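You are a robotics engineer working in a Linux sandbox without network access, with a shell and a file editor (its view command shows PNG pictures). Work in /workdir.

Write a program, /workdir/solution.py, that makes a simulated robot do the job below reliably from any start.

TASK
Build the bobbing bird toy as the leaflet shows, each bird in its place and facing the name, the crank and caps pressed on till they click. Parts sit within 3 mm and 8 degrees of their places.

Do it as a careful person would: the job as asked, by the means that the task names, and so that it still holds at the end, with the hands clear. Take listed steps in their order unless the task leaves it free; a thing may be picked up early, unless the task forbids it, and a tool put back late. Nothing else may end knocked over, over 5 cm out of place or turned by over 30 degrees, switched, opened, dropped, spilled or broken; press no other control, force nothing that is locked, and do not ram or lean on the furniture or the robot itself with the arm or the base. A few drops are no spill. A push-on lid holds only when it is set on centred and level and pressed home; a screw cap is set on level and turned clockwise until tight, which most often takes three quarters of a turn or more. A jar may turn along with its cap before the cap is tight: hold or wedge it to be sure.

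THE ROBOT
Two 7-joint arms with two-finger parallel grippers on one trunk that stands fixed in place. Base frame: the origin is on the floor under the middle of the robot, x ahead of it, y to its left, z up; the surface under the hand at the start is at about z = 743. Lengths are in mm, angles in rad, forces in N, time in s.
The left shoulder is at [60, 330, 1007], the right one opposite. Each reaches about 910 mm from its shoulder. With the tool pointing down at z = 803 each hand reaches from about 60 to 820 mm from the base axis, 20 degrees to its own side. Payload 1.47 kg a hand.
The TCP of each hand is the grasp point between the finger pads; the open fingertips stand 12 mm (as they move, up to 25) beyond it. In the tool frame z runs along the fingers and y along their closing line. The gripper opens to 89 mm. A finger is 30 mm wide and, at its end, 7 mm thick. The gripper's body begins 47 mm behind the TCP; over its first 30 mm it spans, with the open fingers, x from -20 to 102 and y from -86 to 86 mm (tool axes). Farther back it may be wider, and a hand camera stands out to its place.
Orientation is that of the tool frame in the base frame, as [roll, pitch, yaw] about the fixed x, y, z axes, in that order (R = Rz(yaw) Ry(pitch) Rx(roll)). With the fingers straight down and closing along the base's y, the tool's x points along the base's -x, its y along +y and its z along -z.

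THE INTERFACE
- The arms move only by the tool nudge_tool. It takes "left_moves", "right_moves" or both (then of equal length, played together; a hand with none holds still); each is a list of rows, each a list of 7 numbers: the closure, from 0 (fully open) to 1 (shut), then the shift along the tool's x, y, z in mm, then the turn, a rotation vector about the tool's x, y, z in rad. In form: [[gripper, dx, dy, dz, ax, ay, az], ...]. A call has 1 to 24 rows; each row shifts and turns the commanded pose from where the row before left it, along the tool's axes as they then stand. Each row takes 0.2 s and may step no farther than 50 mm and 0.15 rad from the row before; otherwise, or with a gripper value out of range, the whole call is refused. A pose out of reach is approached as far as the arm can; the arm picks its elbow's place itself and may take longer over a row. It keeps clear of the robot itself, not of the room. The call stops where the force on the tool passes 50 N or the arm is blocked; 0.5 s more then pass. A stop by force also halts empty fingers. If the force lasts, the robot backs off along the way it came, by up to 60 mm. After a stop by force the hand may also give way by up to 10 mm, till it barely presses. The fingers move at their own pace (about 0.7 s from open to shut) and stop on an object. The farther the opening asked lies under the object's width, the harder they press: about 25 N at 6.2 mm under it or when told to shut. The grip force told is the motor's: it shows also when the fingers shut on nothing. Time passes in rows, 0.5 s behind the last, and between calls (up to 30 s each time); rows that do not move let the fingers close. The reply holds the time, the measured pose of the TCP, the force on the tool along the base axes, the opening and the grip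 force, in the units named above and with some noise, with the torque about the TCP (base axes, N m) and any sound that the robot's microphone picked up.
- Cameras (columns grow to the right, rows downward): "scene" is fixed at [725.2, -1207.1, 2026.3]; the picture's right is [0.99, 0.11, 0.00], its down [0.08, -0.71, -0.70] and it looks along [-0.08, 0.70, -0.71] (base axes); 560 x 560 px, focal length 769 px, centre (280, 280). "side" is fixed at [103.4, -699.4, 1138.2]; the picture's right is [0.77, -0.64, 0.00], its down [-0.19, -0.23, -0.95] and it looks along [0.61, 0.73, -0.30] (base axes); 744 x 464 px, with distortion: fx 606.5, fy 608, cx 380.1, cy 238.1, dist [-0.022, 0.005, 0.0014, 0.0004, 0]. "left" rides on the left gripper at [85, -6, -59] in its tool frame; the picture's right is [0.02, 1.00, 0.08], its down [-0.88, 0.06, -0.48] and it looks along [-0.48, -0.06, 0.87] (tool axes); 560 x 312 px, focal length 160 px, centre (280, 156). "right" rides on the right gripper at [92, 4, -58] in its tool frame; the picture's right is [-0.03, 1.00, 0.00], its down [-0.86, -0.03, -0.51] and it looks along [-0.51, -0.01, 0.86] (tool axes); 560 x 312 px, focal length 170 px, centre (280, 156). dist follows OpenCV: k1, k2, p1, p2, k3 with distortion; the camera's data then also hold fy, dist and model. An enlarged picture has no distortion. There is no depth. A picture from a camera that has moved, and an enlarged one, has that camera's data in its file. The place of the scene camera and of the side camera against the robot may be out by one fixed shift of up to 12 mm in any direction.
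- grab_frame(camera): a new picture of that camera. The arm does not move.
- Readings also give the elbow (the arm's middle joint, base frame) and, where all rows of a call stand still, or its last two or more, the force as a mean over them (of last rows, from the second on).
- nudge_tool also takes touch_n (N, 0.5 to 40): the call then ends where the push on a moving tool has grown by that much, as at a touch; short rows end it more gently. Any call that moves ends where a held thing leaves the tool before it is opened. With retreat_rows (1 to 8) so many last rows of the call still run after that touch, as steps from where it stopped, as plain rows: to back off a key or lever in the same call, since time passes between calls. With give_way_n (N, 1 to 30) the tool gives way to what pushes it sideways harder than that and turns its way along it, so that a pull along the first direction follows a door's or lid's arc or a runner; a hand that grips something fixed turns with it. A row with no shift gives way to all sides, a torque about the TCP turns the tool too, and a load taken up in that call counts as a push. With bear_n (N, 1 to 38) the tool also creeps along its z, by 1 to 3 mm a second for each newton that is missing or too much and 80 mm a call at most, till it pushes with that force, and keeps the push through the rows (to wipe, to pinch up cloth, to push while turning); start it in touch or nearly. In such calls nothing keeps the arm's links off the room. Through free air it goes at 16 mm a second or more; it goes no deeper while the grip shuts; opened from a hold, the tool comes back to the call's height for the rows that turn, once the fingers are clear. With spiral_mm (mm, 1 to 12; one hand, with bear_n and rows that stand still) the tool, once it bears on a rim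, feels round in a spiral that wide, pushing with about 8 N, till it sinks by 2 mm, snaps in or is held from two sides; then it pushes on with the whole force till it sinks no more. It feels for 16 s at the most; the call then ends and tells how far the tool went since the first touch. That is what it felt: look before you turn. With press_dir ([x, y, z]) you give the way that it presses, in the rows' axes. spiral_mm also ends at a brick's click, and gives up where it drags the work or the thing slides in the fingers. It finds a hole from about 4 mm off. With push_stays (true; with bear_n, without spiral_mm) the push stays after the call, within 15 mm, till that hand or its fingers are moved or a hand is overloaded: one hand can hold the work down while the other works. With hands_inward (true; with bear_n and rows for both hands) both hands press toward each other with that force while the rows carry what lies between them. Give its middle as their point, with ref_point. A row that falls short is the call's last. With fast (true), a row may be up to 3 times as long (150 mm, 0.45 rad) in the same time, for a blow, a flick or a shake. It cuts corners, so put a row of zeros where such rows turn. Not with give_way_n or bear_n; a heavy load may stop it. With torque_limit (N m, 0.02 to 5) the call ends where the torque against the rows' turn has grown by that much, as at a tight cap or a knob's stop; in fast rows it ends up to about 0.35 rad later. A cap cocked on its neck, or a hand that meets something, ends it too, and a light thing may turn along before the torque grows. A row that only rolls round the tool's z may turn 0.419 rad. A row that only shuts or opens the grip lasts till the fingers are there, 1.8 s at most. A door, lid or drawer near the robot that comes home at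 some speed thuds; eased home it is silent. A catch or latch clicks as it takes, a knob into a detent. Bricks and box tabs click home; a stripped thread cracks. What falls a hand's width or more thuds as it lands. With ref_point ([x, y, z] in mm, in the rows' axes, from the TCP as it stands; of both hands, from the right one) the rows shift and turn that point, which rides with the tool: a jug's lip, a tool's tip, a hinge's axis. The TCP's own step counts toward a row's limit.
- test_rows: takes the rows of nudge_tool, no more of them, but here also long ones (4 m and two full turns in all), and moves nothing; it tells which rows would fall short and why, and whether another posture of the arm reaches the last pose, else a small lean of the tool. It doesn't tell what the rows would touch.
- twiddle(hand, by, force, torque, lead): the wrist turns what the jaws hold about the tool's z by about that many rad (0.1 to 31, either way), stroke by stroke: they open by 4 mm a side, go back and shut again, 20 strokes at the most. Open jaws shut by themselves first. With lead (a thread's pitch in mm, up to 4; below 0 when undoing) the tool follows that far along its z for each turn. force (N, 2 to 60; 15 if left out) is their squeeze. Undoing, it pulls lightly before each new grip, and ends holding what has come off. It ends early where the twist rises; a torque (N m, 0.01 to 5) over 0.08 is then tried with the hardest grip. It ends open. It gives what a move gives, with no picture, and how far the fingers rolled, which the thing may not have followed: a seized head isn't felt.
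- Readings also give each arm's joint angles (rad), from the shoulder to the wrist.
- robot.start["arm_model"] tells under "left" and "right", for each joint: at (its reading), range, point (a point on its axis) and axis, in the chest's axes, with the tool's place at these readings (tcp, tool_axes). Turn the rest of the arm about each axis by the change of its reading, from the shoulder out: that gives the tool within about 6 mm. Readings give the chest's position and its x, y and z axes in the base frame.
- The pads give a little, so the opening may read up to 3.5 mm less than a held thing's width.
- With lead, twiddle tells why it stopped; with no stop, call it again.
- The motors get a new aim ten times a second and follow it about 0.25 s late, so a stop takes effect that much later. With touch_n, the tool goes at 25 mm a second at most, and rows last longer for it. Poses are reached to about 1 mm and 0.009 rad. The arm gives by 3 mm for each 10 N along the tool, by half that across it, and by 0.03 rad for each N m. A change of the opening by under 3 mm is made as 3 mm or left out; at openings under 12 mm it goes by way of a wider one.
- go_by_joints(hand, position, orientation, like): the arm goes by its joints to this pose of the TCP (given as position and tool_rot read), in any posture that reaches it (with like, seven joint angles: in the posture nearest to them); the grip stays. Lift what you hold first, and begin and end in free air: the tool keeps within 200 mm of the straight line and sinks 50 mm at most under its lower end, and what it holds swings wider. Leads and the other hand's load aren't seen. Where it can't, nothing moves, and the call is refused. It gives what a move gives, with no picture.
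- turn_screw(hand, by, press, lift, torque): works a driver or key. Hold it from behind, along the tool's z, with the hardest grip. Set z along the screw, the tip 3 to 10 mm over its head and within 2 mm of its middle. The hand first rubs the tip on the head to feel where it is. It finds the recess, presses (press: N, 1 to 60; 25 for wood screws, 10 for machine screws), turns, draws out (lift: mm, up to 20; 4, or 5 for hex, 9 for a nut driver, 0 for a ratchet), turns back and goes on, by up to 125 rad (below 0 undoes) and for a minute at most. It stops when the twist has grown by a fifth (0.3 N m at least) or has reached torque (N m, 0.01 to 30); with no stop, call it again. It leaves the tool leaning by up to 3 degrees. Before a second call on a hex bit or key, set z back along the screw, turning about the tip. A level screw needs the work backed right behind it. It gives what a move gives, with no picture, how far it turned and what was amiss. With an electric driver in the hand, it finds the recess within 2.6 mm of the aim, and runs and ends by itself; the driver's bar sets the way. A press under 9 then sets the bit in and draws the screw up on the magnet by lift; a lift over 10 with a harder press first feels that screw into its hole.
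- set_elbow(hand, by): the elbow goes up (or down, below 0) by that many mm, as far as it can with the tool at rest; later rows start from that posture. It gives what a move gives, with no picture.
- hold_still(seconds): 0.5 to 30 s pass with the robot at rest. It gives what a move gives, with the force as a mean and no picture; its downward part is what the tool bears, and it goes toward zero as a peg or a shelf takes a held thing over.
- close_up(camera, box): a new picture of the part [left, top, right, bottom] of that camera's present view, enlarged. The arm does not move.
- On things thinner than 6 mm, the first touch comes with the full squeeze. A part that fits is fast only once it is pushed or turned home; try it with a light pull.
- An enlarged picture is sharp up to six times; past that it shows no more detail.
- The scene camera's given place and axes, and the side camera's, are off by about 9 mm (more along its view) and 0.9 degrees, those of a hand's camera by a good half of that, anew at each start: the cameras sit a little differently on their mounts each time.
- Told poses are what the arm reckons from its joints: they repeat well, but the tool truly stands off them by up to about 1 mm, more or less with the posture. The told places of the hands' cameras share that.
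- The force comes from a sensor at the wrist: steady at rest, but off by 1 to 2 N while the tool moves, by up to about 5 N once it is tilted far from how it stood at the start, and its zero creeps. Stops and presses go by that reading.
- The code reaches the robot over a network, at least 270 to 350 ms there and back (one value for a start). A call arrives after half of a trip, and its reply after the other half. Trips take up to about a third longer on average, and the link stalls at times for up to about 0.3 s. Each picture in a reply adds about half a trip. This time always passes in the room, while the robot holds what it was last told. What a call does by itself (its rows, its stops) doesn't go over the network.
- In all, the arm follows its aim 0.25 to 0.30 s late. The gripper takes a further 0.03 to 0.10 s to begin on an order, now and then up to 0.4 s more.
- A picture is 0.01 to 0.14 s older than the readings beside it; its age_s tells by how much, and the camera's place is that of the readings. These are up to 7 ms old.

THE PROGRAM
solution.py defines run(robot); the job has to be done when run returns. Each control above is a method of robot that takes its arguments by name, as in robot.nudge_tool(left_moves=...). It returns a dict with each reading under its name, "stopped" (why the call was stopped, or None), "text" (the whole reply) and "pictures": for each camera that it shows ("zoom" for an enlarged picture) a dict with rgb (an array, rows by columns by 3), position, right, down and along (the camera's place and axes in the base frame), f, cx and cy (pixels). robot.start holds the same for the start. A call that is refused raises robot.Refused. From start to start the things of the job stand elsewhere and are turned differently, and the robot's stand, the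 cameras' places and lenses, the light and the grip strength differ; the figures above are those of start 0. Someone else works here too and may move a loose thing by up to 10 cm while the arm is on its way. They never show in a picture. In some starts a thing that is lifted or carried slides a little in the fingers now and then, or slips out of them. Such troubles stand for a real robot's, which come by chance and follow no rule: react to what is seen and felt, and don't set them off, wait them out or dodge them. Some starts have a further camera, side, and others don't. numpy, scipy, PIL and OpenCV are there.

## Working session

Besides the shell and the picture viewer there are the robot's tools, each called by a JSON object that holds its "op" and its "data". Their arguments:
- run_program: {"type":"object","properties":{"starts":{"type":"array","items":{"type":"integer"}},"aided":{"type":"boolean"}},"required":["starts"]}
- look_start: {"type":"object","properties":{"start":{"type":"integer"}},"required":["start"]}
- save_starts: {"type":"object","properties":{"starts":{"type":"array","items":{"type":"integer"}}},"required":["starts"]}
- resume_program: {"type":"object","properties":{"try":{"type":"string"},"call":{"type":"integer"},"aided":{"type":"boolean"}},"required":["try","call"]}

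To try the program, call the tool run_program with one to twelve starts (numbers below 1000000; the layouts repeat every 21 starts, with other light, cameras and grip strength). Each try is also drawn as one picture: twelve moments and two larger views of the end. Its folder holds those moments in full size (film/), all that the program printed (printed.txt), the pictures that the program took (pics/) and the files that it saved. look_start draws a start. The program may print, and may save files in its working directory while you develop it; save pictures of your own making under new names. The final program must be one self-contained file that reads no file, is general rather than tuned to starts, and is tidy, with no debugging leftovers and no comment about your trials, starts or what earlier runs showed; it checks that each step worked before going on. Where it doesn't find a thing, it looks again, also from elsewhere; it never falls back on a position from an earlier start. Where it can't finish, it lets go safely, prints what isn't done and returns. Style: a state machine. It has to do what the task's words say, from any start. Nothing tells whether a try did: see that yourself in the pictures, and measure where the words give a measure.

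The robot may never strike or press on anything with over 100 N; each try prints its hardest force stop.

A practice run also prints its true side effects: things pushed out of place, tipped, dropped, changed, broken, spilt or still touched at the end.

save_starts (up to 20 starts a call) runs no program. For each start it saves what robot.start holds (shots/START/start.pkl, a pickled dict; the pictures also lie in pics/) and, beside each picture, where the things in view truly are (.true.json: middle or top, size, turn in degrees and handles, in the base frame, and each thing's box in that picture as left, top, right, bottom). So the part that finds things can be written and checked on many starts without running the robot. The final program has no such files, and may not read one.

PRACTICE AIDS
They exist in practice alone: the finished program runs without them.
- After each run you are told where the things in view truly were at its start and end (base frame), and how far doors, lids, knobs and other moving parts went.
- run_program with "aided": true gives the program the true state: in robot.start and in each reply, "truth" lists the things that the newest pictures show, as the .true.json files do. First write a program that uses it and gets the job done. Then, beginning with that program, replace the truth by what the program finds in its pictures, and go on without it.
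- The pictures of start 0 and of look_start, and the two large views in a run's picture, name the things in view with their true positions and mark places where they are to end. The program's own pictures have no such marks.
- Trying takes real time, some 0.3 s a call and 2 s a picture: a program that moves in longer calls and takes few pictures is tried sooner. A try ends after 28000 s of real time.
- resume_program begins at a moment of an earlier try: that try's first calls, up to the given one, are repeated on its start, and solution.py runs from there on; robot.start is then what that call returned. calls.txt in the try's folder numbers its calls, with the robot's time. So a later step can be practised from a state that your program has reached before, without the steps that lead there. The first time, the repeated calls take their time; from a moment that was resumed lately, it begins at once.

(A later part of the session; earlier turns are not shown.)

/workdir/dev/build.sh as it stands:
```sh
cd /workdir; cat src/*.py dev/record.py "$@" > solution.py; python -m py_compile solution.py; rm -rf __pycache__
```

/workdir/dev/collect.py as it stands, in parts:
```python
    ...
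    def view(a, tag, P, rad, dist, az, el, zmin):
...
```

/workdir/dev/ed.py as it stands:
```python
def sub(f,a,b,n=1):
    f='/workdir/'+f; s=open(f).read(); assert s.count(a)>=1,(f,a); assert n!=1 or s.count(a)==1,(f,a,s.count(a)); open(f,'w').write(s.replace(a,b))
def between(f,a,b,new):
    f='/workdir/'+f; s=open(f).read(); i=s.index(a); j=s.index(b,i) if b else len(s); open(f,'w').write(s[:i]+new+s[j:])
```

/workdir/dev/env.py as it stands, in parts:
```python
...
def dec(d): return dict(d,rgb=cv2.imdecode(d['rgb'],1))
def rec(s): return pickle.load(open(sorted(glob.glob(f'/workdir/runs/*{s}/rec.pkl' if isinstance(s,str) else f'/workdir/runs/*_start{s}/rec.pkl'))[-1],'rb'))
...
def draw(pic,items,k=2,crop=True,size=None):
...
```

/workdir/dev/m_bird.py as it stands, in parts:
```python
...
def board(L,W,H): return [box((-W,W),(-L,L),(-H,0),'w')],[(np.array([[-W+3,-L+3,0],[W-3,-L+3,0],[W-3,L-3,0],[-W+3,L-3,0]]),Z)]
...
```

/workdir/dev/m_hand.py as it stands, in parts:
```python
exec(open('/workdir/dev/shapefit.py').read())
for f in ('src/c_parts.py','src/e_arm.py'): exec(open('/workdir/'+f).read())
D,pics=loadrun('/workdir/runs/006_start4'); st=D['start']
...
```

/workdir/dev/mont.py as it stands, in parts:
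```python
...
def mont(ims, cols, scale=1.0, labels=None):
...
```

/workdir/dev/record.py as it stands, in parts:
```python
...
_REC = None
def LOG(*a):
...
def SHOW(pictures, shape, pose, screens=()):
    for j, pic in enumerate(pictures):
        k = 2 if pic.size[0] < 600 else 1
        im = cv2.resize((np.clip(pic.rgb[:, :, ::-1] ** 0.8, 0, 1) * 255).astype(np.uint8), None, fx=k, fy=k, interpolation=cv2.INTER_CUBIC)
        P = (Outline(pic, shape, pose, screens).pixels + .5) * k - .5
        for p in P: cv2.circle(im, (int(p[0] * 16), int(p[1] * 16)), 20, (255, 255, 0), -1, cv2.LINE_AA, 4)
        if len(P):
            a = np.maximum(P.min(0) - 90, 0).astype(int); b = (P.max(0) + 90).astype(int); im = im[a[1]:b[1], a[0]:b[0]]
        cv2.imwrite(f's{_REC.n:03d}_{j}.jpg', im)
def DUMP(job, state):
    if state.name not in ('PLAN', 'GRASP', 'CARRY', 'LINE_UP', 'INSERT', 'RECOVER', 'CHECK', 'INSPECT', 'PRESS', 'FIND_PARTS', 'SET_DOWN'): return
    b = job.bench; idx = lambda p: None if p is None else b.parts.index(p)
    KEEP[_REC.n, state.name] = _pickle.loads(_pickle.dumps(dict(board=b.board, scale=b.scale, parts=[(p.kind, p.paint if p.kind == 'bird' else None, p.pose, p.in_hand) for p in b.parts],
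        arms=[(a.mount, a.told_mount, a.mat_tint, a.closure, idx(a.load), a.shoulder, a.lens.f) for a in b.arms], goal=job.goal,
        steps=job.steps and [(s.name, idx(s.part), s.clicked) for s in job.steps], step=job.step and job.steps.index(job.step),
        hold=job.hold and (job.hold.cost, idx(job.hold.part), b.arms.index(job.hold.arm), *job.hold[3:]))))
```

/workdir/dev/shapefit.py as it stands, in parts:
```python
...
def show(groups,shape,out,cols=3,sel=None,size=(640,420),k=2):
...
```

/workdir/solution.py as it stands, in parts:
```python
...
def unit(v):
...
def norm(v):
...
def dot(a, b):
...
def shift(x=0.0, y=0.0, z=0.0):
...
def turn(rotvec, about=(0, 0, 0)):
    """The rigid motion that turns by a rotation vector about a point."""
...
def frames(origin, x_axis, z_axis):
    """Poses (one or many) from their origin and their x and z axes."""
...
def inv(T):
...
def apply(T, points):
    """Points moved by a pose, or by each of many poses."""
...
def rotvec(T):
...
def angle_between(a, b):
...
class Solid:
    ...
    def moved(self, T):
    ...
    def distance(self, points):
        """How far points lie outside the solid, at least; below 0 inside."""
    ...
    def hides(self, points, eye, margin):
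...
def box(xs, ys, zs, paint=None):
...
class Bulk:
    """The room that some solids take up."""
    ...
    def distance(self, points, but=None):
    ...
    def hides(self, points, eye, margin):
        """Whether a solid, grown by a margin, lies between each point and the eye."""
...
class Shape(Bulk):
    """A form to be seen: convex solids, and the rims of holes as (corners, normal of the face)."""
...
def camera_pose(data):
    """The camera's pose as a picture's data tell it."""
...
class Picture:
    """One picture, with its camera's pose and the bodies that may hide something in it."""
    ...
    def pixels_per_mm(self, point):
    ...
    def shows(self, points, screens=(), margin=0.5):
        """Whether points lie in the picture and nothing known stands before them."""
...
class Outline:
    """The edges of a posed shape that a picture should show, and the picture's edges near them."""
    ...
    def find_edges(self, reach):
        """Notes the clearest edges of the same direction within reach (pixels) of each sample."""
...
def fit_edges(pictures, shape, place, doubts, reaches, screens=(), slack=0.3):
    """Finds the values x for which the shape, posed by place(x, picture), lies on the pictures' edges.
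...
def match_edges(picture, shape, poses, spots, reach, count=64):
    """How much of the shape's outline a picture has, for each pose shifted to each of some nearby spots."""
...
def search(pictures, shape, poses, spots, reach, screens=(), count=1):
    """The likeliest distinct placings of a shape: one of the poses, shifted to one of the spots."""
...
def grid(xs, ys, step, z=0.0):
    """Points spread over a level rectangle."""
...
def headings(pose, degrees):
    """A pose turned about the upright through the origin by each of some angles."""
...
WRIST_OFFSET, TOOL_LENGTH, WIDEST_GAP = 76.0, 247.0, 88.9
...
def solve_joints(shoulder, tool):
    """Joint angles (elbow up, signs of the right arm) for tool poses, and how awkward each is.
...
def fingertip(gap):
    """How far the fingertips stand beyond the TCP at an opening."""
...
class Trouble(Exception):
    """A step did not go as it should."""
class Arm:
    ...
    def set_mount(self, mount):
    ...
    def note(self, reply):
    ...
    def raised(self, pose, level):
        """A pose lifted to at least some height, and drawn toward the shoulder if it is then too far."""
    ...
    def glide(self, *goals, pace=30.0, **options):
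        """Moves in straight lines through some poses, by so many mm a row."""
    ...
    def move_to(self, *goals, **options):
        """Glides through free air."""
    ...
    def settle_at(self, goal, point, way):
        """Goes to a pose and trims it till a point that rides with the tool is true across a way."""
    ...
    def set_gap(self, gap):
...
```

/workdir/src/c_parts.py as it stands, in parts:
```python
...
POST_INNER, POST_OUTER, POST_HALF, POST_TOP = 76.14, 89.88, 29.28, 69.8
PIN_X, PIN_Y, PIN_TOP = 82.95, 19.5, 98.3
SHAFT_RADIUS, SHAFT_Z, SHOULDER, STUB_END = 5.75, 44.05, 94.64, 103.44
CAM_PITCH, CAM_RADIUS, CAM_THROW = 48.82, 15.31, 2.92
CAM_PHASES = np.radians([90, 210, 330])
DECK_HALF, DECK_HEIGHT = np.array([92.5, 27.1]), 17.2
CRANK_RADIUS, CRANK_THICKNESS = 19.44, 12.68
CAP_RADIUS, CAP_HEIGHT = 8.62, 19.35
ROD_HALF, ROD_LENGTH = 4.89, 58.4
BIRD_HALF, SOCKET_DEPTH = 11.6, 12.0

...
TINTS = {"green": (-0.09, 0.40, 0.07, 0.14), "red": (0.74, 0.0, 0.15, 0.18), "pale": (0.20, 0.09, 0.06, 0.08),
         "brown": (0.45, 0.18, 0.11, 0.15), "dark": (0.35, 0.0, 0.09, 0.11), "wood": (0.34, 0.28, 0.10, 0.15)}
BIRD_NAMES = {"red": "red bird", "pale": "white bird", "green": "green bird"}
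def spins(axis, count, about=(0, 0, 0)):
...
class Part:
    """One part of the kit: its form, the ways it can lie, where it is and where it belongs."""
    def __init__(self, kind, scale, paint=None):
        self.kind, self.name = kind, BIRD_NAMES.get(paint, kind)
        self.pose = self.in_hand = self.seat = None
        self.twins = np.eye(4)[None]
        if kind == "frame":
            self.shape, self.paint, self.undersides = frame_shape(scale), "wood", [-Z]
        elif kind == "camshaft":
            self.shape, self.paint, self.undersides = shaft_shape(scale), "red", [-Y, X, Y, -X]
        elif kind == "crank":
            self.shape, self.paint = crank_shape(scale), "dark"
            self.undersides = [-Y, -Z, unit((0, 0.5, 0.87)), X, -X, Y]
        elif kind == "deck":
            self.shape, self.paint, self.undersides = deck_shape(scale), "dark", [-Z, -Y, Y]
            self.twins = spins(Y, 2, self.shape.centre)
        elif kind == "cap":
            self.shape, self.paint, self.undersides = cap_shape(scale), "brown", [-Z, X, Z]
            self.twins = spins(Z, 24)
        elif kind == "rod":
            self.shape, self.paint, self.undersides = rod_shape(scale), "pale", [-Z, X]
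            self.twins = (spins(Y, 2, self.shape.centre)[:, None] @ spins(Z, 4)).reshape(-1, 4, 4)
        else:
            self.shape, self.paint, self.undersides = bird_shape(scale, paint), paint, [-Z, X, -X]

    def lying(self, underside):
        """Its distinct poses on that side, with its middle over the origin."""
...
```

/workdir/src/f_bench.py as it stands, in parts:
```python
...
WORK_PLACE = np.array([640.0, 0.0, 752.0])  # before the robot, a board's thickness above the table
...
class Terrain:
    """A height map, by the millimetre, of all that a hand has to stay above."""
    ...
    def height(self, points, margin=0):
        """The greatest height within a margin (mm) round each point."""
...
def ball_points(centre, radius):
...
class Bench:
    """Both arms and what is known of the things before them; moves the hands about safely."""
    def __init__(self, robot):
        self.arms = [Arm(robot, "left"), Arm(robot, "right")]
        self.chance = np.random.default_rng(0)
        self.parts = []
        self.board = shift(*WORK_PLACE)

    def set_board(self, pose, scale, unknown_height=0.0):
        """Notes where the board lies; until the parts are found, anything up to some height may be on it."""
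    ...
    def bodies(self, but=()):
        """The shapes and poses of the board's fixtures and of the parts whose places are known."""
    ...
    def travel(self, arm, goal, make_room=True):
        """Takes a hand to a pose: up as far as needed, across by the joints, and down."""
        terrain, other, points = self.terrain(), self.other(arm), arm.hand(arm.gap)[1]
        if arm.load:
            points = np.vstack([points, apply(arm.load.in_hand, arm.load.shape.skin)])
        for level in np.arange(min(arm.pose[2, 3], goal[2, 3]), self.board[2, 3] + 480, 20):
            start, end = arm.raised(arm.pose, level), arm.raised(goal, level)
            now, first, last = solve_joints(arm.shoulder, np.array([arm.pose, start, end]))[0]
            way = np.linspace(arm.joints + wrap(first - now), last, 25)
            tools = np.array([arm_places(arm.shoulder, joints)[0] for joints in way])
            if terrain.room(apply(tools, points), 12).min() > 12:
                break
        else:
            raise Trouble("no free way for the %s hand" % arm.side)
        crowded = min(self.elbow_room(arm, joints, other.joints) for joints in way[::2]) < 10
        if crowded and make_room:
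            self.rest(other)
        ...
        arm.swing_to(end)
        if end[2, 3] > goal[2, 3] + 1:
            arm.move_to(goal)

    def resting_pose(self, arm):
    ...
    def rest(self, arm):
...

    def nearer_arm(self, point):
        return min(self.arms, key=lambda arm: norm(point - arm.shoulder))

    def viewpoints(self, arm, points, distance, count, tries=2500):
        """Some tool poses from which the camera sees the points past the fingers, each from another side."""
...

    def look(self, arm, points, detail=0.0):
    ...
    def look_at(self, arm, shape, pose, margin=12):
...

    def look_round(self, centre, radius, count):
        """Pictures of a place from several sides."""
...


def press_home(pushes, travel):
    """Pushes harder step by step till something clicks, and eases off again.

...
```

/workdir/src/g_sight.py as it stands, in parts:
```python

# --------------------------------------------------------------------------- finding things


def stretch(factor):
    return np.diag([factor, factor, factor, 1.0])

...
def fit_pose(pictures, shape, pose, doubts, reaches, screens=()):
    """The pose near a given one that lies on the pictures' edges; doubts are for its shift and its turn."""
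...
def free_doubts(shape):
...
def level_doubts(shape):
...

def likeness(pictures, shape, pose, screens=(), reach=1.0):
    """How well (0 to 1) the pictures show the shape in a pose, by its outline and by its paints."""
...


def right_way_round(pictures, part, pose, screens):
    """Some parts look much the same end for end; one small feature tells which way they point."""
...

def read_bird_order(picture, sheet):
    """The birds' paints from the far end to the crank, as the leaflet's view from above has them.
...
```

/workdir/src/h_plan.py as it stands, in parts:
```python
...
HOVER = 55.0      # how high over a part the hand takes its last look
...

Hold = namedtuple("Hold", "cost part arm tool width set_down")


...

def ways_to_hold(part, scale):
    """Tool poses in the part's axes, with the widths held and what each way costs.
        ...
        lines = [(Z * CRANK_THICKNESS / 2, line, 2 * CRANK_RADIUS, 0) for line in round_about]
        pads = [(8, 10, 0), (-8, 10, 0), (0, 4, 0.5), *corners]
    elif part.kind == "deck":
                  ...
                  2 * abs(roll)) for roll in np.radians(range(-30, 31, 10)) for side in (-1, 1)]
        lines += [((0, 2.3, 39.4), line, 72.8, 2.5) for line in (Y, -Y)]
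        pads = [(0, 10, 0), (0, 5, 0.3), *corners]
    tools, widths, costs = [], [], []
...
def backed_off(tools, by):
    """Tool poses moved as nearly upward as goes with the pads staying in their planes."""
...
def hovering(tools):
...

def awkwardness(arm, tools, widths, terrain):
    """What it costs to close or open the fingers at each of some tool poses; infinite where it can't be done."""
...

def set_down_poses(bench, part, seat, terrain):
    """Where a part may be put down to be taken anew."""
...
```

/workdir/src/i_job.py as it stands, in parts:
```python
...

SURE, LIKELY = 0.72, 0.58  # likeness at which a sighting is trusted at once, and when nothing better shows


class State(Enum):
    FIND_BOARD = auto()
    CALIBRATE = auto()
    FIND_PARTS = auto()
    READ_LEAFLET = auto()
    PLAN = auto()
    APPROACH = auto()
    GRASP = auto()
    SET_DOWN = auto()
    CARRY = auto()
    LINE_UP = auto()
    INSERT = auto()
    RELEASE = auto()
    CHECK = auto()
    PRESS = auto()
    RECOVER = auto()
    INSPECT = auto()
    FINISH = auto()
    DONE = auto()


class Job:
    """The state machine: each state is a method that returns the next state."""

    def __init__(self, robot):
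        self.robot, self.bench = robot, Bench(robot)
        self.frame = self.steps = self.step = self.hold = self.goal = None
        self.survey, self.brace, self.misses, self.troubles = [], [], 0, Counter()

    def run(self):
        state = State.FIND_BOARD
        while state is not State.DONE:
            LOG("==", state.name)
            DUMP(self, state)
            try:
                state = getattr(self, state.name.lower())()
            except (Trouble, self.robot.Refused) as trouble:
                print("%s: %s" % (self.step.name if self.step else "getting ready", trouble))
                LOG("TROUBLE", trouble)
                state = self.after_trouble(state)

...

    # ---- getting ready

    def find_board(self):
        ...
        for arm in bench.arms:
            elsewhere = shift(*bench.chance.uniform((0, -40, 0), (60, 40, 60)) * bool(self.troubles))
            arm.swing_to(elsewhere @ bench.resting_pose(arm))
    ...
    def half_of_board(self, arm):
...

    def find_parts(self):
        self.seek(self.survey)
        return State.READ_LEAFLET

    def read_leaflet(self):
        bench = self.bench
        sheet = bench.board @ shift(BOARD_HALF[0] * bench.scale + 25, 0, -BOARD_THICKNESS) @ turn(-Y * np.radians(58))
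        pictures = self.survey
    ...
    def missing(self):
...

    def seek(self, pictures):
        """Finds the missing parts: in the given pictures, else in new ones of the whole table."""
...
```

View /workdir/v/a.png

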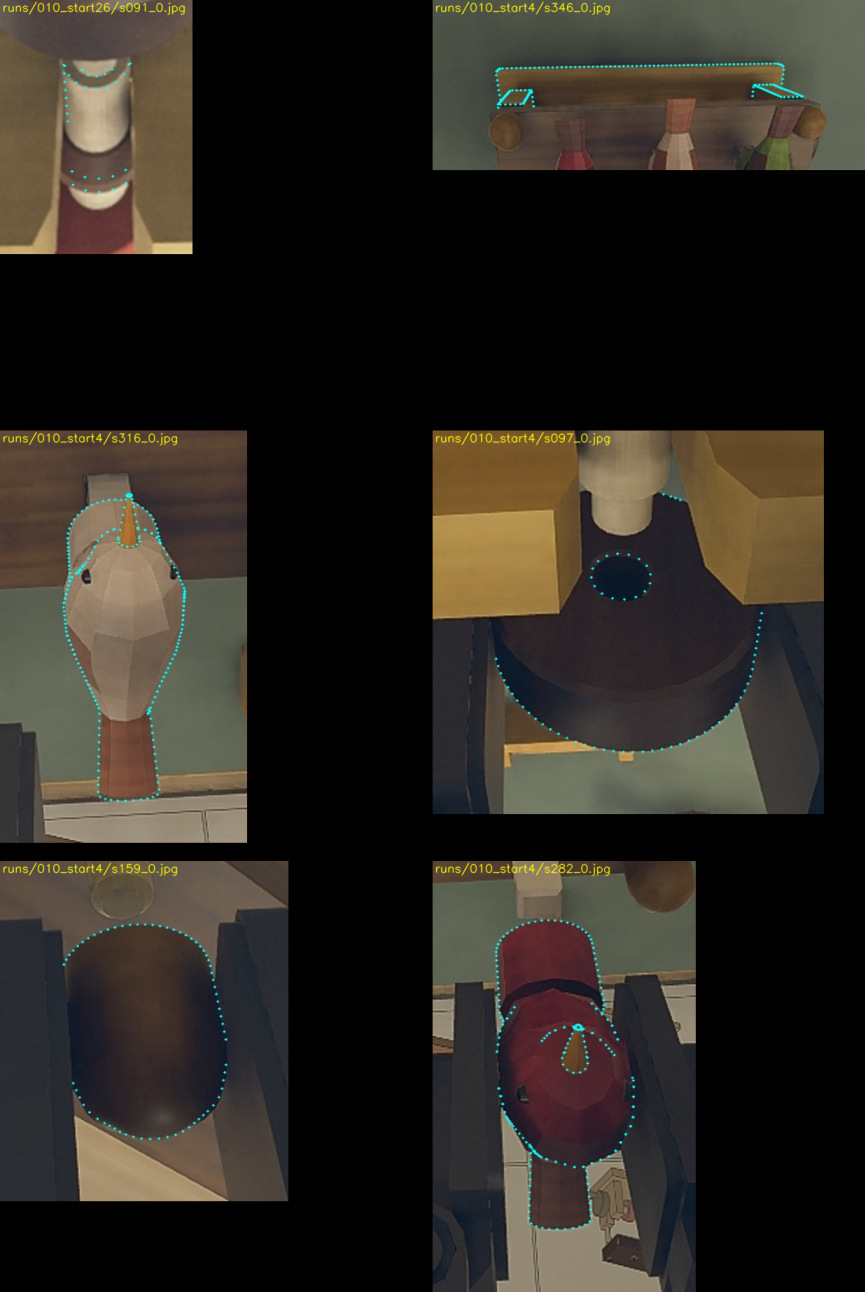

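```bash
cd /workdir && python - <<'E'
exec(open('dev/ed.py').read())
sub('src/c_parts.py',"BIRD_HALF, SOCKET_DEPTH = 11.6, 12.0","BIRD_HALF, SOCKET_DEPTH = 11.6, 11.0")
sub('src/c_parts.py',"self.pose = self.in_hand = self.seat = None","self.pose = self.in_hand = None")
f='src/h_plan.py'
between(f,"HOVER = ","def ways_to_hold",'''HOVER = 70.0  # how high over a part the hand takes its last look
PLAY = 10.0   # how much wider than a part the fingers open

Hold = namedtuple("Hold", "cost part arm tool width set_down")


class Step:
    """One part's place in the toy: its pose on the frame, the way and the depth it goes in, and what takes it."""

    def __init__(self, name, frame, place, depth, host=None):
        self.name, self.frame, self.place, self.depth, self.host = name, frame, place, depth, host
        self.way, self.standoff = (-X, 8) if name == "crank" else (-Z, 20)
        self.slack = [2, 2, 0.3] + ([0.05] * 3 if name == "rod" or "bird" in name else [0.002, 0.002, 0.05])
        self.part, self.loose = None, name in ("crank", "cap")

    @property
    def seat(self):
        return self.frame.pose @ self.place

    @property
    def inward(self):
        return self.frame.pose[:3, :3] @ self.way

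    def before(self, pose, by):
        """A seated pose drawn back till the part is so many mm before the mouth."""
        return shift(*-self.inward * (self.depth + by)) @ pose

    def holds(self, part):
        """Whether a part sits in this place."""
        if part.name != self.name or part.pose is None:
            return False
        off = inv(nearest_twin(part, self.seat, part.pose)) @ part.pose
        mark = part.shape.centre * (part.kind != "bird")
        spin = angle_between(off[:3, 2], Z) if part.kind in ("camshaft", "crank", "cap") else norm(rotvec(off))
        return norm(apply(off, mark) - mark) < 3 and spin < np.radians(8)


def building_steps(frame, bird_order, scale):
    """The leaflet's steps, in their order."""
    def step(name, place, depth, host=None):
        lie = frames(0.0, Y, X) if name in ("camshaft", "crank") else np.eye(4)
        return Step(name, frame, shift(*np.multiply(place, scale)) @ lie, depth * scale, host)

    deck_top = DECK_Z + DECK_HEIGHT
    shaft = step("camshaft", (0, 0, SHAFT_Z), POST_TOP - SHAFT_Z + SHAFT_RADIUS)
    crank = step("crank", (SHOULDER, 0, SHAFT_Z), STUB_END - SHOULDER)
    deck = step("deck", (0, 0, DECK_Z), PIN_TOP - DECK_Z)
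    caps = [step("cap", (x, PIN_Y, CAP_Z), PIN_TOP - CAP_Z) for x in (-PIN_X, PIN_X)]
    rods, birds = [], []
    for x, phase, paint in zip((-CAM_PITCH, 0, CAM_PITCH), CAM_PHASES, bird_order):
        foot = ROD_Z + CAM_THROW * np.sin(phase)
        rods.append(step("rod", (x, 0, foot), deck_top - foot, deck))
        birds.append(step(BIRD_NAMES[paint], (x, 0, foot + ROD_LENGTH - SOCKET_DEPTH), SOCKET_DEPTH, rods[-1]))
    return [shaft, crank, deck, *caps, *rods, *birds]


def nearest_twin(part, pose, like):
    """Of the poses in which a part looks just as in a given one, that which is turned most like another."""
    twins = pose @ part.twins
    return twins[np.argmin(norm(rotvec(inv(like) @ twins)))]


''')
sub('src/c_parts.py',"BIRD_HALF, SOCKET_DEPTH = 11.6, 11.0\n","BIRD_HALF, SOCKET_DEPTH = 11.6, 11.0\nDECK_Z, CAP_Z, ROD_Z = 70.3, 88.3, 60.4  # their undersides in the toy; a rod's at half stroke\n")
sub(f,"pads = [(8, 10, 0), (-8, 10, 0), (0, 4, 0.5), *corners]","pads = [(10, 10, 0), (-10, 10, 0), (0, 4, 0.5), *corners]")
sub(f,"""        lines += [((0, 2.3, 39.4), line, 72.8, 2.5) for line in (Y, -Y)]
""","""        lines += [((0, 2.3, 39.4), line, 72.8, 2.5) for line in (Y, -Y)]
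""")
between(f,"def set_down_poses",None,'''def free_spots(bench, part):
    """Roomy places on the board, away from the frame's ends: one handy for each arm and one for both."""
    frame = bench.parts[0]
    work_room = Bulk([box((-170, 170), (-55, 55), (0, 50))])
    heights = Terrain(bench.terrain([part]).heights, [(work_room, frame.pose)]).heights
    spots = apply(bench.board, grid((-120, 80), (-300, 300), 10))
    bare = np.uint8(abs(heights - bench.board[2, 3]) < 1)
    room = Terrain(cv2.distanceTransform(bare, cv2.DIST_L2, 5), []).height(spots)
    reaches = [norm(spots - arm.shoulder) for arm in bench.arms]
    return spots[list({np.argmax(10 * np.minimum(room, part.shape.radius + 25) - np.maximum(reach, 620) + room / 10)
                       for reach in (*reaches, np.max(reaches, axis=0))})]


def resting_poses(bench, part):
    """Poses in which a part may be put down: upright, or on the side that is now below."""
    below = np.argmax([np.max(-(part.pose @ part.twins)[:, 2, :3] @ side) for side in part.undersides])
    poses = np.concatenate([part.lying(part.undersides[k]) for k in {0, below}])
    return np.concatenate([shift(*spot) @ poses[::len(poses) // 49 + 1] for spot in free_spots(bench, part)])


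class Holds:
    """The ways to hold a part for a step, and what each costs by arm, twin and grasp."""

    def __init__(self, bench, part, step, ignoring=()):
        self.bench, self.part, self.step, self.terrain = bench, part, step, bench.terrain([part, *ignoring])
        grasps, widths, costs = ways_to_hold(part, bench.scale)
        shape = part.shape
        local = apply(inv(grasps), np.vstack([shape.skin[::len(shape.skin) // 150 + 1], shape.corners[::3]]))
        for width in np.unique(widths):
            for batch in np.array_split(np.flatnonzero(widths == width), 20):
                costs[batch[bench.arms[0].hand(width + PLAY)[0].distance(local[batch]).min(1) < 3]] = np.inf
        self.grasps, self.widths, self.costs = (values[np.isfinite(costs)] for values in (grasps, widths, costs))
        self.taking, self.seating = self.prices(part.pose), self.prices(step.seat).min(1, keepdims=True)
        if part.kind == "crank":
            outside, (bracer, _, _, brace) = step.before(step.seat, step.standoff), plan_brace(bench, self.terrain)
            self.seating = np.maximum(self.seating, self.prices(outside))
            self.seating[bench.arms.index(bracer)] = np.inf
            if brace is None or self.terrain.room(apply(outside, shape.skin), 4) < 2:
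                self.seating[:] = np.inf

    def prices(self, pose, which=slice(None)):
        tools = (pose @ self.part.twins)[:, None] @ self.grasps[which]
        return np.array([awkwardness(arm, tools, self.widths[which], self.terrain) + self.costs[which] / 2
                         for arm in self.bench.arms])

    def cheapest(self, totals, set_down=None):
        hand, twin, k = np.unravel_index(totals.argmin(), totals.shape)
        tool = self.part.pose @ self.part.twins[twin] @ self.grasps[k]
        return Hold(totals.min(), self.part, self.bench.arms[hand], tool, self.widths[k], set_down)

    def possible(self):
        return np.isfinite(self.taking.min() + self.seating.min())

    def best(self):
        """The best hold that takes the part to its seat or, where no single one does that well, to a better place."""
        direct = self.cheapest(self.taking + self.seating)
        return direct if direct.cost < 4 else min(direct, self.aside(direct.cost), key=lambda hold: hold.cost)

    def aside(self, limit=np.inf):
        """The best hold that puts the part down where it is good to take anew."""
        part, best = self.part, self.cheapest(self.taking + np.inf)
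        first, last = (np.argsort(values.min((0, 1)))[:120] for values in (self.taking, self.seating))
        for pose in self.step.seat @ spins(Z, 24) if part.kind == "camshaft" else resting_poses(self.bench, part):
            totals = np.full(self.taking.shape, np.inf)
            totals[..., first] = self.taking[..., first] + self.prices(pose, first).min(1, keepdims=True) + 2
            if totals.min() < min(best.cost, limit):
                onward = np.min(self.prices(pose, last) + self.seating[..., last])
                hold = self.cheapest(totals + min(onward, 20 + 5 * self.bench.chance.random()), pose)
                best = min(best, hold, key=lambda hold: hold.cost)
        return best


def poking_pose(arm, point, way, gap, terrain):
    """A tool pose that has the fingertips on a point, to push or to bear along a way; None if there is no room."""
    tip, choices = fingertip(gap), []
    if way[2] < -0.9:
        for heading, lean in itertools.product(spins(Z, 24), np.radians([0, -10, 10, -20, 20, -30, 30])):
            pose = frames(point, heading[:3, 0], -Z) @ turn(Y * lean, (0, 0, 8))
            choices.append((pose @ shift(0, 0, -tip), 2 * abs(lean)))
    else:
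        leans, rolls = np.radians([12, 20, 30]), np.radians([0, -10, 10, -20, 20])
        for side, lean, roll in itertools.product((-1, 1), leans, rolls):
            pose = frames(point, -side * unit(way * [1, 1, 0]), -Z) @ turn(X * roll) @ turn(-Y * side * lean)
            choices.append((pose @ shift(side * 15, 0, 2 - tip), 0.3 * (side < 0)))
    tools, costs = map(np.array, zip(*choices))
    costs = costs + np.max([awkwardness(arm, shift(*-way * back) @ tools, gap, terrain) for back in (8, 14)], axis=0)
    return tools[costs.argmin()] if np.isfinite(costs.min()) else None


def plan_brace(bench, terrain):
    """The arm, point, way and tool pose that hold the far post against a push on the crank."""
    frame = bench.parts[0].pose
    point, way = apply(frame, np.array([-POST_OUTER, 0, SHAFT_Z]) * bench.scale), frame[:3, 0]
    arm = min(bench.arms, key=lambda arm: arm.shoulder @ way)
    return arm, point, way, poking_pose(arm, point, way, BRACE_GAP, terrain)
''')
sub(f,"\nHold = namedtuple","BRACE_GAP = 30.0\n\nHold = namedtuple")

f='src/g_sight.py'
between(f,"def likeness","def right_way_round",'''def outline_found(pictures, shape, pose, screens=(), reach=1.0):
    """The share of a posed shape's outline that the pictures have within reach (mm)."""
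    found = whole = 0.0
    for picture in pictures:
        zoom = picture.pixels_per_mm(apply(pose, shape.centre))
        spread = max(reach * zoom, 1.6)
        outline = Outline(picture, shape, pose, screens).find_edges(2 * spread)
        belief = outline.misses(np.zeros(len(outline.points)), spread)[1]
        found += outline.weights @ np.minimum(belief / 0.4, 1) / zoom
        whole += outline.weights.sum() / zoom
    return found / max(whole, shape.radius)


def skin_in_view(picture, shape, pose, screens):
    """Which of a posed shape's skin points face the camera, and which of them the picture shows."""
    eye = apply(inv(pose), picture.eye)
    facing = dot(shape.normals, unit(eye - shape.skin)) > 0.3
    facing[facing] = ~shape.hides(shape.skin[facing], eye, -0.2)
    seen = facing.copy()
    seen[facing] = picture.shows(apply(pose, shape.skin[facing]), screens)
    return facing, seen


def exposure(picture, shape, pose, screens):
    """The share of a posed shape that is in a picture's view."""
    facing, seen = skin_in_view(picture, shape, pose, screens)
    return seen.sum() / max(facing.sum(), 1)


def likeness(pictures, shape, pose, screens=()):
    """How well (0 to 1) the pictures show the shape in a pose, by its outline and by its paints."""
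    skin, tints = apply(pose, shape.skin), np.array([TINTS[paint] for paint in shape.paints])
    painted = whole = 0.0
    for picture in pictures:
        seen = skin_in_view(picture, shape, pose, screens)[1]
        painted += picture.painted(skin[seen], tints[seen]).sum()
        whole += seen.sum()
    return outline_found(pictures, shape, pose, screens) * min(0.4 + painted / max(whole, 1), 1)


def fit_in_fingers(picture, tool, shape, in_hand, screens):
    """How a part sits in the fingers, between which it may have slid and turned, and how much of it is found."""
    def fit(start, doubts):
        def place(x, _=None):
            return tool @ shift(*x[:3]) @ turn(x[3:], (0, 0, 15)) @ start

        x = fit_edges([picture], shape, place, doubts, (3, 1.5, 0.8, 0.5), screens, 0.01)[0]
        return inv(tool) @ place(x), outline_found([picture], shape, place(x), screens), norm(x * [1, 1, 1, 20, 20, 20])

    best = fit(in_hand, [0.5, 0.3, 0.5, 0.02, 0.03, 0.02])
    if best[1] < 0.7 or best[2] > 1.2:
        poses = np.array([tool @ turn(Y * angle, (0, 0, 15)) @ in_hand for angle in np.radians(range(-45, 46, 3))])
        slides = grid((-14, 14), (-8, 20), 1)[:, [0, 2, 1]] @ tool[:3, :3].T
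        scores = match_edges(picture, shape, shift(*-tool[:3, 3]) @ poses, tool[:3, 3] + slides, 1)
        starts = [inv(tool) @ shift(*slides[scores[k].argmax()]) @ poses[k] for k in np.argsort(-scores.max(1))[:4]]
        fits = [fit(start, [5, 0.5, 5, 0.04, 0.3, 0.04]) for start in [best[0], *starts]]
        best = max(fits, key=lambda found: found[1] + 0.05 * (found is fits[0]))
    return best[:2]


''')

f='src/f_bench.py'
sub(f,"""        if end[2, 3] > goal[2, 3] + 1:
            arm.move_to(goal)
""","""        if end[2, 3] > goal[2, 3] + 1:
            arm.move_to(goal, pace=10, touch_n=10)
""")
between(f,"    def look_round","def press_home",'''    def look_round(self, centre, radius, count, detail=1.6):
        """Pictures of a place from several sides, by the nearer of the empty hands."""
        arm = min(self.arms, key=lambda arm: (bool(arm.load), norm(centre - arm.shoulder)))
        points, pictures = ball_points(centre, radius), []
        self.rest(self.other(arm))
        arm.set_gap(WIDEST_GAP)
        for pose in self.viewpoints(arm, points, 110 + 1.4 * radius, count):
            self.travel(arm, pose)
            pictures.append(self.look(arm, points, detail))
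        return pictures


''')
between(f,"    def nearer_arm","    def viewpoints","")

f='src/i_job.py'
between(f,"class State(Enum)","    # ---- getting ready",'''class State(Enum):
    FIND_BOARD = auto()
    CALIBRATE = auto()
    FIND_PARTS = auto()
    READ_LEAFLET = auto()
    PLAN = auto()
    APPROACH = auto()
    GRASP = auto()
    SET_DOWN = auto()
    CARRY = auto()
    LINE_UP = auto()
    INSERT = auto()
    RELEASE = auto()
    PRESS = auto()
    RECOVER = auto()
    INSPECT = auto()
    FINISH = auto()
    DONE = auto()


class Job:
    """The state machine: each state is a method that returns the next state."""

    def __init__(self, robot):
        self.robot, self.bench = robot, Bench(robot)
        self.frame = self.step = self.hold = self.goal = None
        self.steps, self.survey, self.brace = [], [], []
        self.counts = Counter()

    def run(self):
        state = State.FIND_BOARD
        while state is not State.DONE:
            LOG("==", state.name)
            DUMP(self, state)
            try:
                state = getattr(self, state.name.lower())()
            except (Trouble, self.robot.Refused) as trouble:
                print("%s: %s" % (self.step.name if self.step else "looking", trouble))
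                LOG("TROUBLE", trouble)
                if self.count("troubles") > (8 if self.steps else 3):
                    state = State.FINISH
                else:
                    state = State.RECOVER if self.steps else State.FIND_BOARD

    def count(self, what):
        """Counts how often something has come to pass in the present step."""
        self.counts[self.step, what] += 1
        return self.counts[self.step, what]

''')
sub(f,"bool(self.troubles))","bool(self.counts))")
between(f,"    def find_parts(self)","    def read_leaflet",'''    def find_parts(self):
        self.seek(self.survey)
        if self.missing() and self.count("searches") < 2:
            raise Trouble("not found: " + ", ".join(part.name for part in self.missing()))
        return State.READ_LEAFLET

''')
between(f,"    def seek(self",None,'''    def seek(self, pictures, near=None):
        """Finds the missing parts: in the given pictures, near a point if one is given, else all over the table."""
        bench = self.bench
        spots = grid((200, 950), (-650, 750), 2)
        x, y = apply(inv(bench.board), spots)[:, :2].T
        spots = spots[(x > -300) & (x < 180) & (abs(y) < 440)]
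        spots[:, 2] = bench.floor.height(spots)
        on_board = spots[:, 2] > bench.board[2, 3] - 1
        for least in (SURE, SURE, (SURE + LIKELY) / 2, LIKELY)[near is None:]:
            if not self.missing():
                break
            pictures = pictures or self.look_all_over()
            on_things = np.c_[spots[:, :2], Terrain(0, bench.bodies()).height(spots)]
            for places in (spots[on_board], spots[~on_board], on_things[on_things[:, 2] > 0]):
                self.spot(pictures, places if near is None else places[norm((places - near)[:, :2]) < 180], least)
            pictures = near = None

    def look_all_over(self):
        bench, pictures = self.bench, []
        for arm in bench.arms:
            if not arm.load:
                bench.rest(bench.other(arm))
                arm.set_gap(WIDEST_GAP)
                for pose in bench.viewpoints(arm, self.half_of_board(arm), 350, 3):
                    bench.travel(arm, pose)
                    pictures.append(bench.look(arm, self.half_of_board(arm), 1.6))
        return pictures

    def built(self):
        return [step.part for step in self.steps if step.part]

    def spare(self):
        """The parts that lie about."""
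        others = self.built() + self.missing() + [arm.load for arm in self.bench.arms]
        return [part for part in self.bench.parts[1:] if part not in others]

    def refit(self, pictures, part, doubts, start=None):
        """Whether the pictures show a part about where it was; if so, its exact place is noted."""
        screens = self.bench.bodies([part])
        pose = fit_pose(pictures, part.shape, part.pose if start is None else start, doubts, (4, 2, 1, 0.6), screens)
        score = likeness(pictures, part.shape, pose, screens)
        LOG("refit", part.name, score, apply(pose, part.shape.centre) - apply(part.pose, part.shape.centre), 57.3 * rotvec(pose @ inv(part.pose)))
        SHOW(pictures, part.shape, pose, screens)
        if score > LIKELY:
            self.shift_part(part, pose)
        return score > LIKELY

    def shift_part(self, part, pose):
        """Notes a part's pose; the frame takes along what is built into it."""
        for member in self.built() * (part is self.frame) + [part]:
            member.pose = pose @ inv(part.pose) @ member.pose

    def follow(self, arm, part, doubts, start=None):
        if not self.refit([self.bench.look_at(arm, part.shape, part.pose)], part, doubts, start):
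            raise Trouble("the %s isn't where it should be" % part.name)

    def follow_frame(self, arm):
        """Measures the frame as this hand's camera sees it from where it is."""
        pose = self.frame.pose
        level = frames([*pose[:2, 3], self.bench.board[2, 3]], unit(pose[:3, 0] * [1, 1, 0]), Z)
        self.follow(arm, self.frame, [10, 10, 1, 0.002, 0.002, 0.1], level)

    def take_stock(self, centre):
        """Looks round a place, and finds anew whatever is no longer there as it was."""
        bench, frame = self.bench, self.frame
        centre = np.r_[centre[:2], bench.board[2, 3] + 40]
        pictures = bench.look_round(centre, 135, 3)
        for part in [frame] + self.spare():
            screens = [] if part is frame else bench.bodies([part])
            views = [picture for picture in pictures if exposure(picture, part.shape, part.pose, screens) > 0.45]
            doubts = (level_doubts if part is frame or len(views) < 2 else free_doubts)(part.shape)
            if not views and part is not (self.hold and self.hold.part) or self.refit(views, part, doubts):
                continue
            if part is frame:
                self.shift_part(frame, find_toy(pictures, frame, self.built(), bench.board[2, 3]))
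            else:
                part.pose = None
        self.seek(pictures, centre)

    def feel_in_hand(self):
        """Checks that the part is still held, and measures how it sits in the fingers."""
        arm, part = self.hold.arm, self.hold.part
        if arm.gap < 4:
            raise Trouble("the fingers are empty")
        picture, screens = self.bench.look_at(arm, part.shape, part.pose), self.bench.bodies([part])
        tool = picture.pose @ inv(arm.mount)
        in_hand, found = fit_in_fingers(picture, tool, part.shape, part.in_hand, screens)
        LOG("in hand", part.name, found, arm.gap - self.hold.width, apply(in_hand @ inv(part.in_hand), (0, 0, 15)) - (0, 0, 15), 57.3 * rotvec(in_hand @ inv(part.in_hand)))
        SHOW([picture], part.shape, tool @ in_hand, screens)
        if found < 0.45:
            raise Trouble("it isn't seen in the fingers")
        part.in_hand, part.pose = in_hand, arm.pose @ in_hand

    # ---- one part

    def plan(self):
        """Ticks off the next step if its part sits in place, else chooses a part and a hold for it."""
        step = self.step = next((step for step in self.steps if not step.part), None)
        self.hold = None
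        if not step:
            return State.INSPECT
        parts = [part for part in self.spare() if part.name == step.name]
        seated = next(filter(step.holds, parts), None)
        if seated and self.counts[step, "insertions"]:
            if step.loose and self.count("presses") <= 3:
                return State.PRESS
            step.part = seated
            return State.PLAN
        if self.count("holds") > 12:
            return State.FINISH
        if not parts:
            raise Trouble("it isn't found")
        choices = [holds for holds in (Holds(self.bench, part, step) for part in parts) if holds.possible()]
        self.hold = min((holds.best() for holds in choices), key=lambda hold: hold.cost, default=None)
        if not self.hold:
            self.hold = self.clearing_hold(parts[0])
        LOG("hold", self.hold.part.name, self.hold.cost, self.hold.arm.side, self.hold.tool[:3, 1:].T.ravel(), self.hold.set_down is not None and self.hold.set_down[:3, 2:].T.ravel())
        if not np.isfinite(self.hold.cost):
            raise Trouble("no hand can take the %s where it lies" % self.hold.part.name)
        return State.APPROACH

    def clearing_hold(self, part):
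        """A hold that takes aside another part which leaves the hands no room for this one."""
        places = np.vstack([apply(part.pose, part.shape.corners), apply(self.frame.pose, np.outer((-130, 130), X))])
        others = sorted((other for other in self.spare() if other is not part),
                        key=lambda other: other.shape.distance(apply(inv(other.pose), places)).min())
        for count, other in enumerate(others[:5], 1):
            if Holds(self.bench, part, self.step, others[:count]).possible():
                return Holds(self.bench, other, [step for step in self.steps if step.name == other.name][-1]).aside()
        return Holds(self.bench, part, self.step).aside()

    def approach(self):
        bench, (_, part, arm, tool, width, _) = self.bench, self.hold
        grasp, doubts = inv(part.pose) @ tool, level_doubts(part.shape)
        if part.kind == "cap" and abs(part.pose[2, 2]) > 0.9:
            doubts[5] = 1e-5
        bench.rest(bench.other(arm))
        arm.set_gap(width + PLAY)
        bench.travel(arm, hovering(tool))
        self.follow(arm, part, doubts)
        self.hold = self.hold._replace(tool=part.pose @ grasp)
        return State.GRASP

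    def grasp(self):
        _, part, arm, tool, width, set_down = self.hold
        arm.glide(backed_off(tool, 25), tool, pace=5, touch_n=5)
        astray = (inv(arm.pose) @ tool)[:3, 3]
        LOG("grasp", astray)
        if norm(astray) > 2.5:
            raise Trouble("the fingers met something on their way down")
        arm.set_gap(0)
        if abs(arm.gap - width) > 6:
            arm.set_gap(width + PLAY)
            raise Trouble("the fingers didn't close on it as they should")
        arm.load, part.in_hand = part, shift(astray[0], 0, astray[2]) @ inv(tool) @ part.pose
        arm.move_to(shift(0, 0, HOVER) @ tool, pace=12)
        self.feel_in_hand()
        return State.CARRY if set_down is None else State.SET_DOWN

    def tool_for(self, poses):
        """The best tool pose that brings the held part to a pose, or to one of several."""
        arm, part, terrain = self.hold.arm, self.hold.part, self.bench.terrain()
        tools = (poses.reshape(-1, 1, 4, 4) @ part.twins @ inv(part.in_hand)).reshape(-1, 4, 4)
        for lift in (0, 3, 8):
            costs = awkwardness(arm, shift(0, 0, lift) @ tools, arm.gap, terrain, lenient=lift > 0)
            if np.isfinite(costs.min()):
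                return tools[np.argmin(costs + 0.03 * abs(solve_joints(arm.shoulder, tools)[0][:, 6] - arm.joints[6]))]
        raise Trouble("it can't be put there as it now sits in the fingers")

    def set_down(self):
        arm, part = self.hold.arm, self.hold.part
        self.bench.travel(arm, shift(0, 0, HOVER) @ self.tool_for(self.hold.set_down))
        self.feel_in_hand()
        self.put_down(self.tool_for(self.hold.set_down))
        part.pose = nearest_twin(part, self.hold.set_down, part.pose)
        self.follow(arm, part, level_doubts(part.shape))
        return State.PLAN

    def put_down(self, tool):
        self.hold.arm.glide(shift(0, 0, -3) @ tool, pace=4, touch_n=4)
        self.let_go()

    def put_aside(self):
        """Frees the hand: the part is laid on a bare spot, on a steady side if that can be done."""
        bench, arm, part = self.bench, self.hold.arm, self.hold.part
        try:
            tool = self.tool_for(resting_poses(bench, part))
        except Trouble:
            corners = apply(part.pose, part.shape.corners)
            spot = min(free_spots(bench, part), key=lambda spot: norm(spot - arm.shoulder))
            tool = shift(*spot - [*corners.mean(0)[:2], corners[:, 2].min()]) @ arm.pose
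        bench.travel(arm, shift(0, 0, HOVER) @ tool)
        self.put_down(tool)

    def let_go(self):
        arm = self.hold.arm
        arm.glide(arm.pose)
        arm.load = None
        arm.set_gap(max(arm.gap, self.hold.width) + PLAY)
        arm.move_to(backed_off(arm.pose, 25), hovering(arm.pose), pace=12)

    def carry(self):
        """Brings the part over its seat and looks at the frame; the deck, which would hide it, stops beside it."""
        arm, step, frame = self.hold.arm, self.step, self.frame.pose
        tool = self.tool_for(step.seat)
        detour = {"deck": -85 * frame[:3, 1] * np.sign(frame[0, 1]), "crank": 50 * Z}.get(step.name, 0 * Z)
        self.bench.travel(arm, shift(*detour) @ step.before(tool, 20))
        self.follow_frame(arm)
        if step.name == "crank":
            self.set_brace()
        self.counts[step, "misses"] = 0
        return State.LINE_UP

    def line_up(self):
        """Measures the seat and the held part with the same camera, from nearly the same place."""
        arm, part, step = self.hold.arm, self.hold.part, self.step
        seat = nearest_twin(part, step.seat, part.pose)
        if step.host:
            host, mouth = step.host.part, step.before(step.seat, 0)[:3, 3]
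            self.follow(arm, host, step.host.slack)
            astray = apply(host.pose @ inv(nearest_twin(host, step.host.seat, host.pose)), mouth) - mouth
            seat = shift(*astray) @ seat
            LOG("host", astray)
        self.feel_in_hand()
        self.goal = seat @ inv(part.in_hand)
        return State.INSERT

    def set_brace(self):
        """Sets the free hand's fingers behind the far post, so that the frame bears the push on the crank."""
        arm, point, way, pose = plan_brace(self.bench, self.bench.terrain())
        if pose is None:
            raise Trouble("there is no room to hold the frame")
        arm.set_gap(BRACE_GAP)
        self.bench.travel(arm, shift(*50 * Z - 12 * way) @ pose, make_room=False)
        self.brace = [(arm, point, way)]
        arm.move_to(shift(*-12 * way) @ pose, pace=5, touch_n=6)
        arm.glide(pose, pace=3, touch_n=4)

    def lift_brace(self):
        while self.brace:
            arm, _, way = self.brace.pop()
            arm.move_to(shift(*-8 * way) @ arm.pose, shift(*60 * Z - 8 * way) @ arm.pose, pace=8)
            self.bench.rest(arm)

    def insert(self):
        """Slides the part in; where it catches on the mouth, it is drawn back to be tried a little aside."""
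        arm, part, step, inward = self.hold.arm, self.hold.part, self.step, self.step.inward
        clicks, misses = arm.clicks, self.counts[step, "misses"]
        aside = apply(turn(inward * 2.4 * misses), 0.7 * misses ** 0.5 * self.frame.pose[:3, 1])
        goal = shift(*aside) @ self.goal
        outside = step.before(goal, step.standoff)
        if norm((outside - arm.pose)[:3, 3]) > 15:
            arm.move_to(arm.raised(outside, arm.pose[2, 3]), outside, pace=10, touch_n=8)
        arm.settle_at(step.before(goal, 3), step.before(step.seat, 3)[:3, 3], inward)
        self.count("insertions")
        arm.glide(shift(*inward * (step.depth + 6)) @ arm.aim, pace=2.5, touch_n=6)
        short = (goal - arm.pose)[:3, 3] @ inward
        LOG("short", step.name, short, (arm.pose - goal)[:3, 3])
        if arm.gap < 4:
            raise Trouble("the fingers are empty")
        if short > (7 if step.name == "rod" else 3) and arm.clicks == clicks:
            arm.move_to(outside, pace=8)
            if self.count("misses") > 10:
                raise Trouble("it doesn't go in")
            if step.name not in ("deck", "crank"):
                self.follow_frame(arm)
            return State.LINE_UP
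        if step.loose and arm.clicks == clicks or TEST(step):
            press_home([(arm, apply(part.pose, (0, 0, 7)), inward), *self.brace], short + (5 if self.brace else 2))
        step.loose &= arm.clicks == clicks
        LOG("seated", step.name, arm.clicks - clicks, (arm.pose - goal)[:3, 3])
        return State.RELEASE

    def release(self):
        arm, part, step = self.hold.arm, self.hold.part, self.step
        self.let_go()
        self.lift_brace()
        self.follow_frame(arm)
        self.follow(arm, part, step.slack, nearest_twin(part, step.seat, part.pose))
        LOG("check", part.name, apply(inv(self.frame.pose) @ part.pose, part.shape.centre) - apply(step.place, part.shape.centre))
        if not step.holds(part):
            raise Trouble("it doesn't seem to sit right")
        return State.PLAN

    def press(self):
        """A part that sits in place but hasn't clicked is pushed home with shut fingers."""
        bench, step = self.bench, self.step
        point = apply(step.seat, Z * bench.scale * (CAP_HEIGHT if step.name == "cap" else CRANK_THICKNESS))
        arm = min(bench.arms, key=lambda arm: norm(point - 300 * step.inward - arm.shoulder))
        pose = poking_pose(arm, point, step.inward, 0, bench.terrain())
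        if pose is None:
            raise Trouble("there is no room to press it")
        on_frame, clicks = inv(self.frame.pose) @ pose, arm.clicks
        bench.rest(bench.other(arm))
        arm.set_gap(0)
        bench.travel(arm, shift(*50 * Z - 10 * step.inward) @ pose)
        self.follow_frame(arm)
        if step.name == "crank":
            self.set_brace()
        pose = self.frame.pose @ on_frame
        arm.move_to(shift(*-10 * step.inward) @ pose, pace=5, touch_n=6)
        arm.glide(shift(*3 * step.inward) @ pose, pace=2.5, touch_n=5)
        press_home([(arm, point, step.inward), *self.brace], 8)
        step.loose &= arm.clicks == clicks
        arm.move_to(shift(*-8 * step.inward) @ pose, shift(*60 * Z - 8 * step.inward) @ pose, pace=8)
        self.lift_brace()
        return State.PLAN

    def free_hands(self):
        """Draws the hands back from whatever they touch, and notes whether a part is still held."""
        for arm in self.bench.arms:
            if arm.pose[2, 3] < self.bench.board[2, 3] + 220:
                arm.glide(arm.pose, arm.raised(arm.pose, arm.pose[2, 3] + 50), pace=8)
            else:
                arm.glide(arm.pose)
            if arm.gap < 4:
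                arm.load = None
        self.brace = []

    def recover(self):
        self.free_hands()
        part = self.hold.part if self.hold else self.frame
        if self.hold and self.hold.arm.load:
            before = self.frame.pose
            self.take_stock(before[:3, 3])
            if norm((self.frame.pose - before)[:3, 3]) > 4 and self.hold.set_down is None:
                return State.CARRY
            self.put_aside()
        self.take_stock((self.frame if part.pose is None else part).pose[:3, 3])
        return State.PLAN

    # ---- the end

    def inspect(self):
        """Looks the finished toy over; a bird that has left its place is put on again."""
        pictures = self.bench.look_round(apply(self.frame.pose, (0, 0, 90)), 115, 3, 2.2)
        if not self.refit(pictures, self.frame, level_doubts(self.frame.shape)):
            raise Trouble("the toy isn't where it was")
        for step in self.steps[-3:]:
            if not (self.refit(pictures, step.part, free_doubts(step.part.shape)) and step.holds(step.part)):
                step.part = None
            else: LOG("final", step.name, (inv(step.seat) @ step.part.pose)[:3, 3], 57.3 * rotvec(inv(step.seat) @ step.part.pose))
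        if len(self.built()) < len(self.steps):
            raise Trouble("a bird doesn't sit right")
        return State.FINISH

    def finish(self):
        """Leaves the hands empty and clear, and tells how far the job got."""
        for _ in range(3):
            try:
                self.free_hands()
                if self.hold and self.hold.arm.load:
                    self.put_aside()
                for arm in self.bench.arms:
                    self.bench.rest(arm)
                break
            except (Trouble, self.robot.Refused) as trouble:
                print("clearing the hands: %s" % trouble)
        undone = [step.name + (" (no click)" if step.part else "") for step in self.steps if step.loose or not step.part]
        print("Not done: " + (", ".join(undone) or "the whole toy") if undone or not self.steps else "The toy is built.")
        return State.DONE


def run(robot):
    Job(robot).run()
''')
sub('src/g_sight.py',"def read_bird_order",'''def find_toy(pictures, frame, members, height):
    """Where the frame has gone, with the parts that are built into it; its old pose if it isn't seen."""
    toy = Shape([solid.moved(inv(frame.pose) @ part.pose) for part in [frame, *members]
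                 for solid in part.shape.solids], step=3.0)
    spots = grid((-130, 130), (-130, 130), 5, height) + frame.pose[:3, 3] * [1, 1, 0]
    for _, rough in search(pictures, toy, headings(np.eye(4), range(0, 360, 5)), spots, 4, count=4):
        pose = fit_pose(pictures, toy, rough, level_doubts(toy), (6, 4, 2, 1))
        pose = pose if len(members) > 1 else right_way_round(pictures, frame, pose, [])
        LOG("toy", likeness(pictures, toy, pose), pose[:3, 3])
        if likeness(pictures, toy, pose) > LIKELY:
            return pose
    return frame.pose


def read_bird_order''')
sub(f,"\nSURE, LIKELY = 0.72, 0.58  # likeness at which a sighting is trusted at once, and when nothing better shows\n","")
sub('src/g_sight.py',"finding things\n\n","finding things\n\nSURE, LIKELY = 0.72, 0.58  # likeness at which a sighting is trusted at once, and when nothing better shows\n\n")
f='src/h_plan.py'
between(f,"def awkwardness","def free_spots",'''def awkwardness(arm, tools, widths, terrain, lenient=False):
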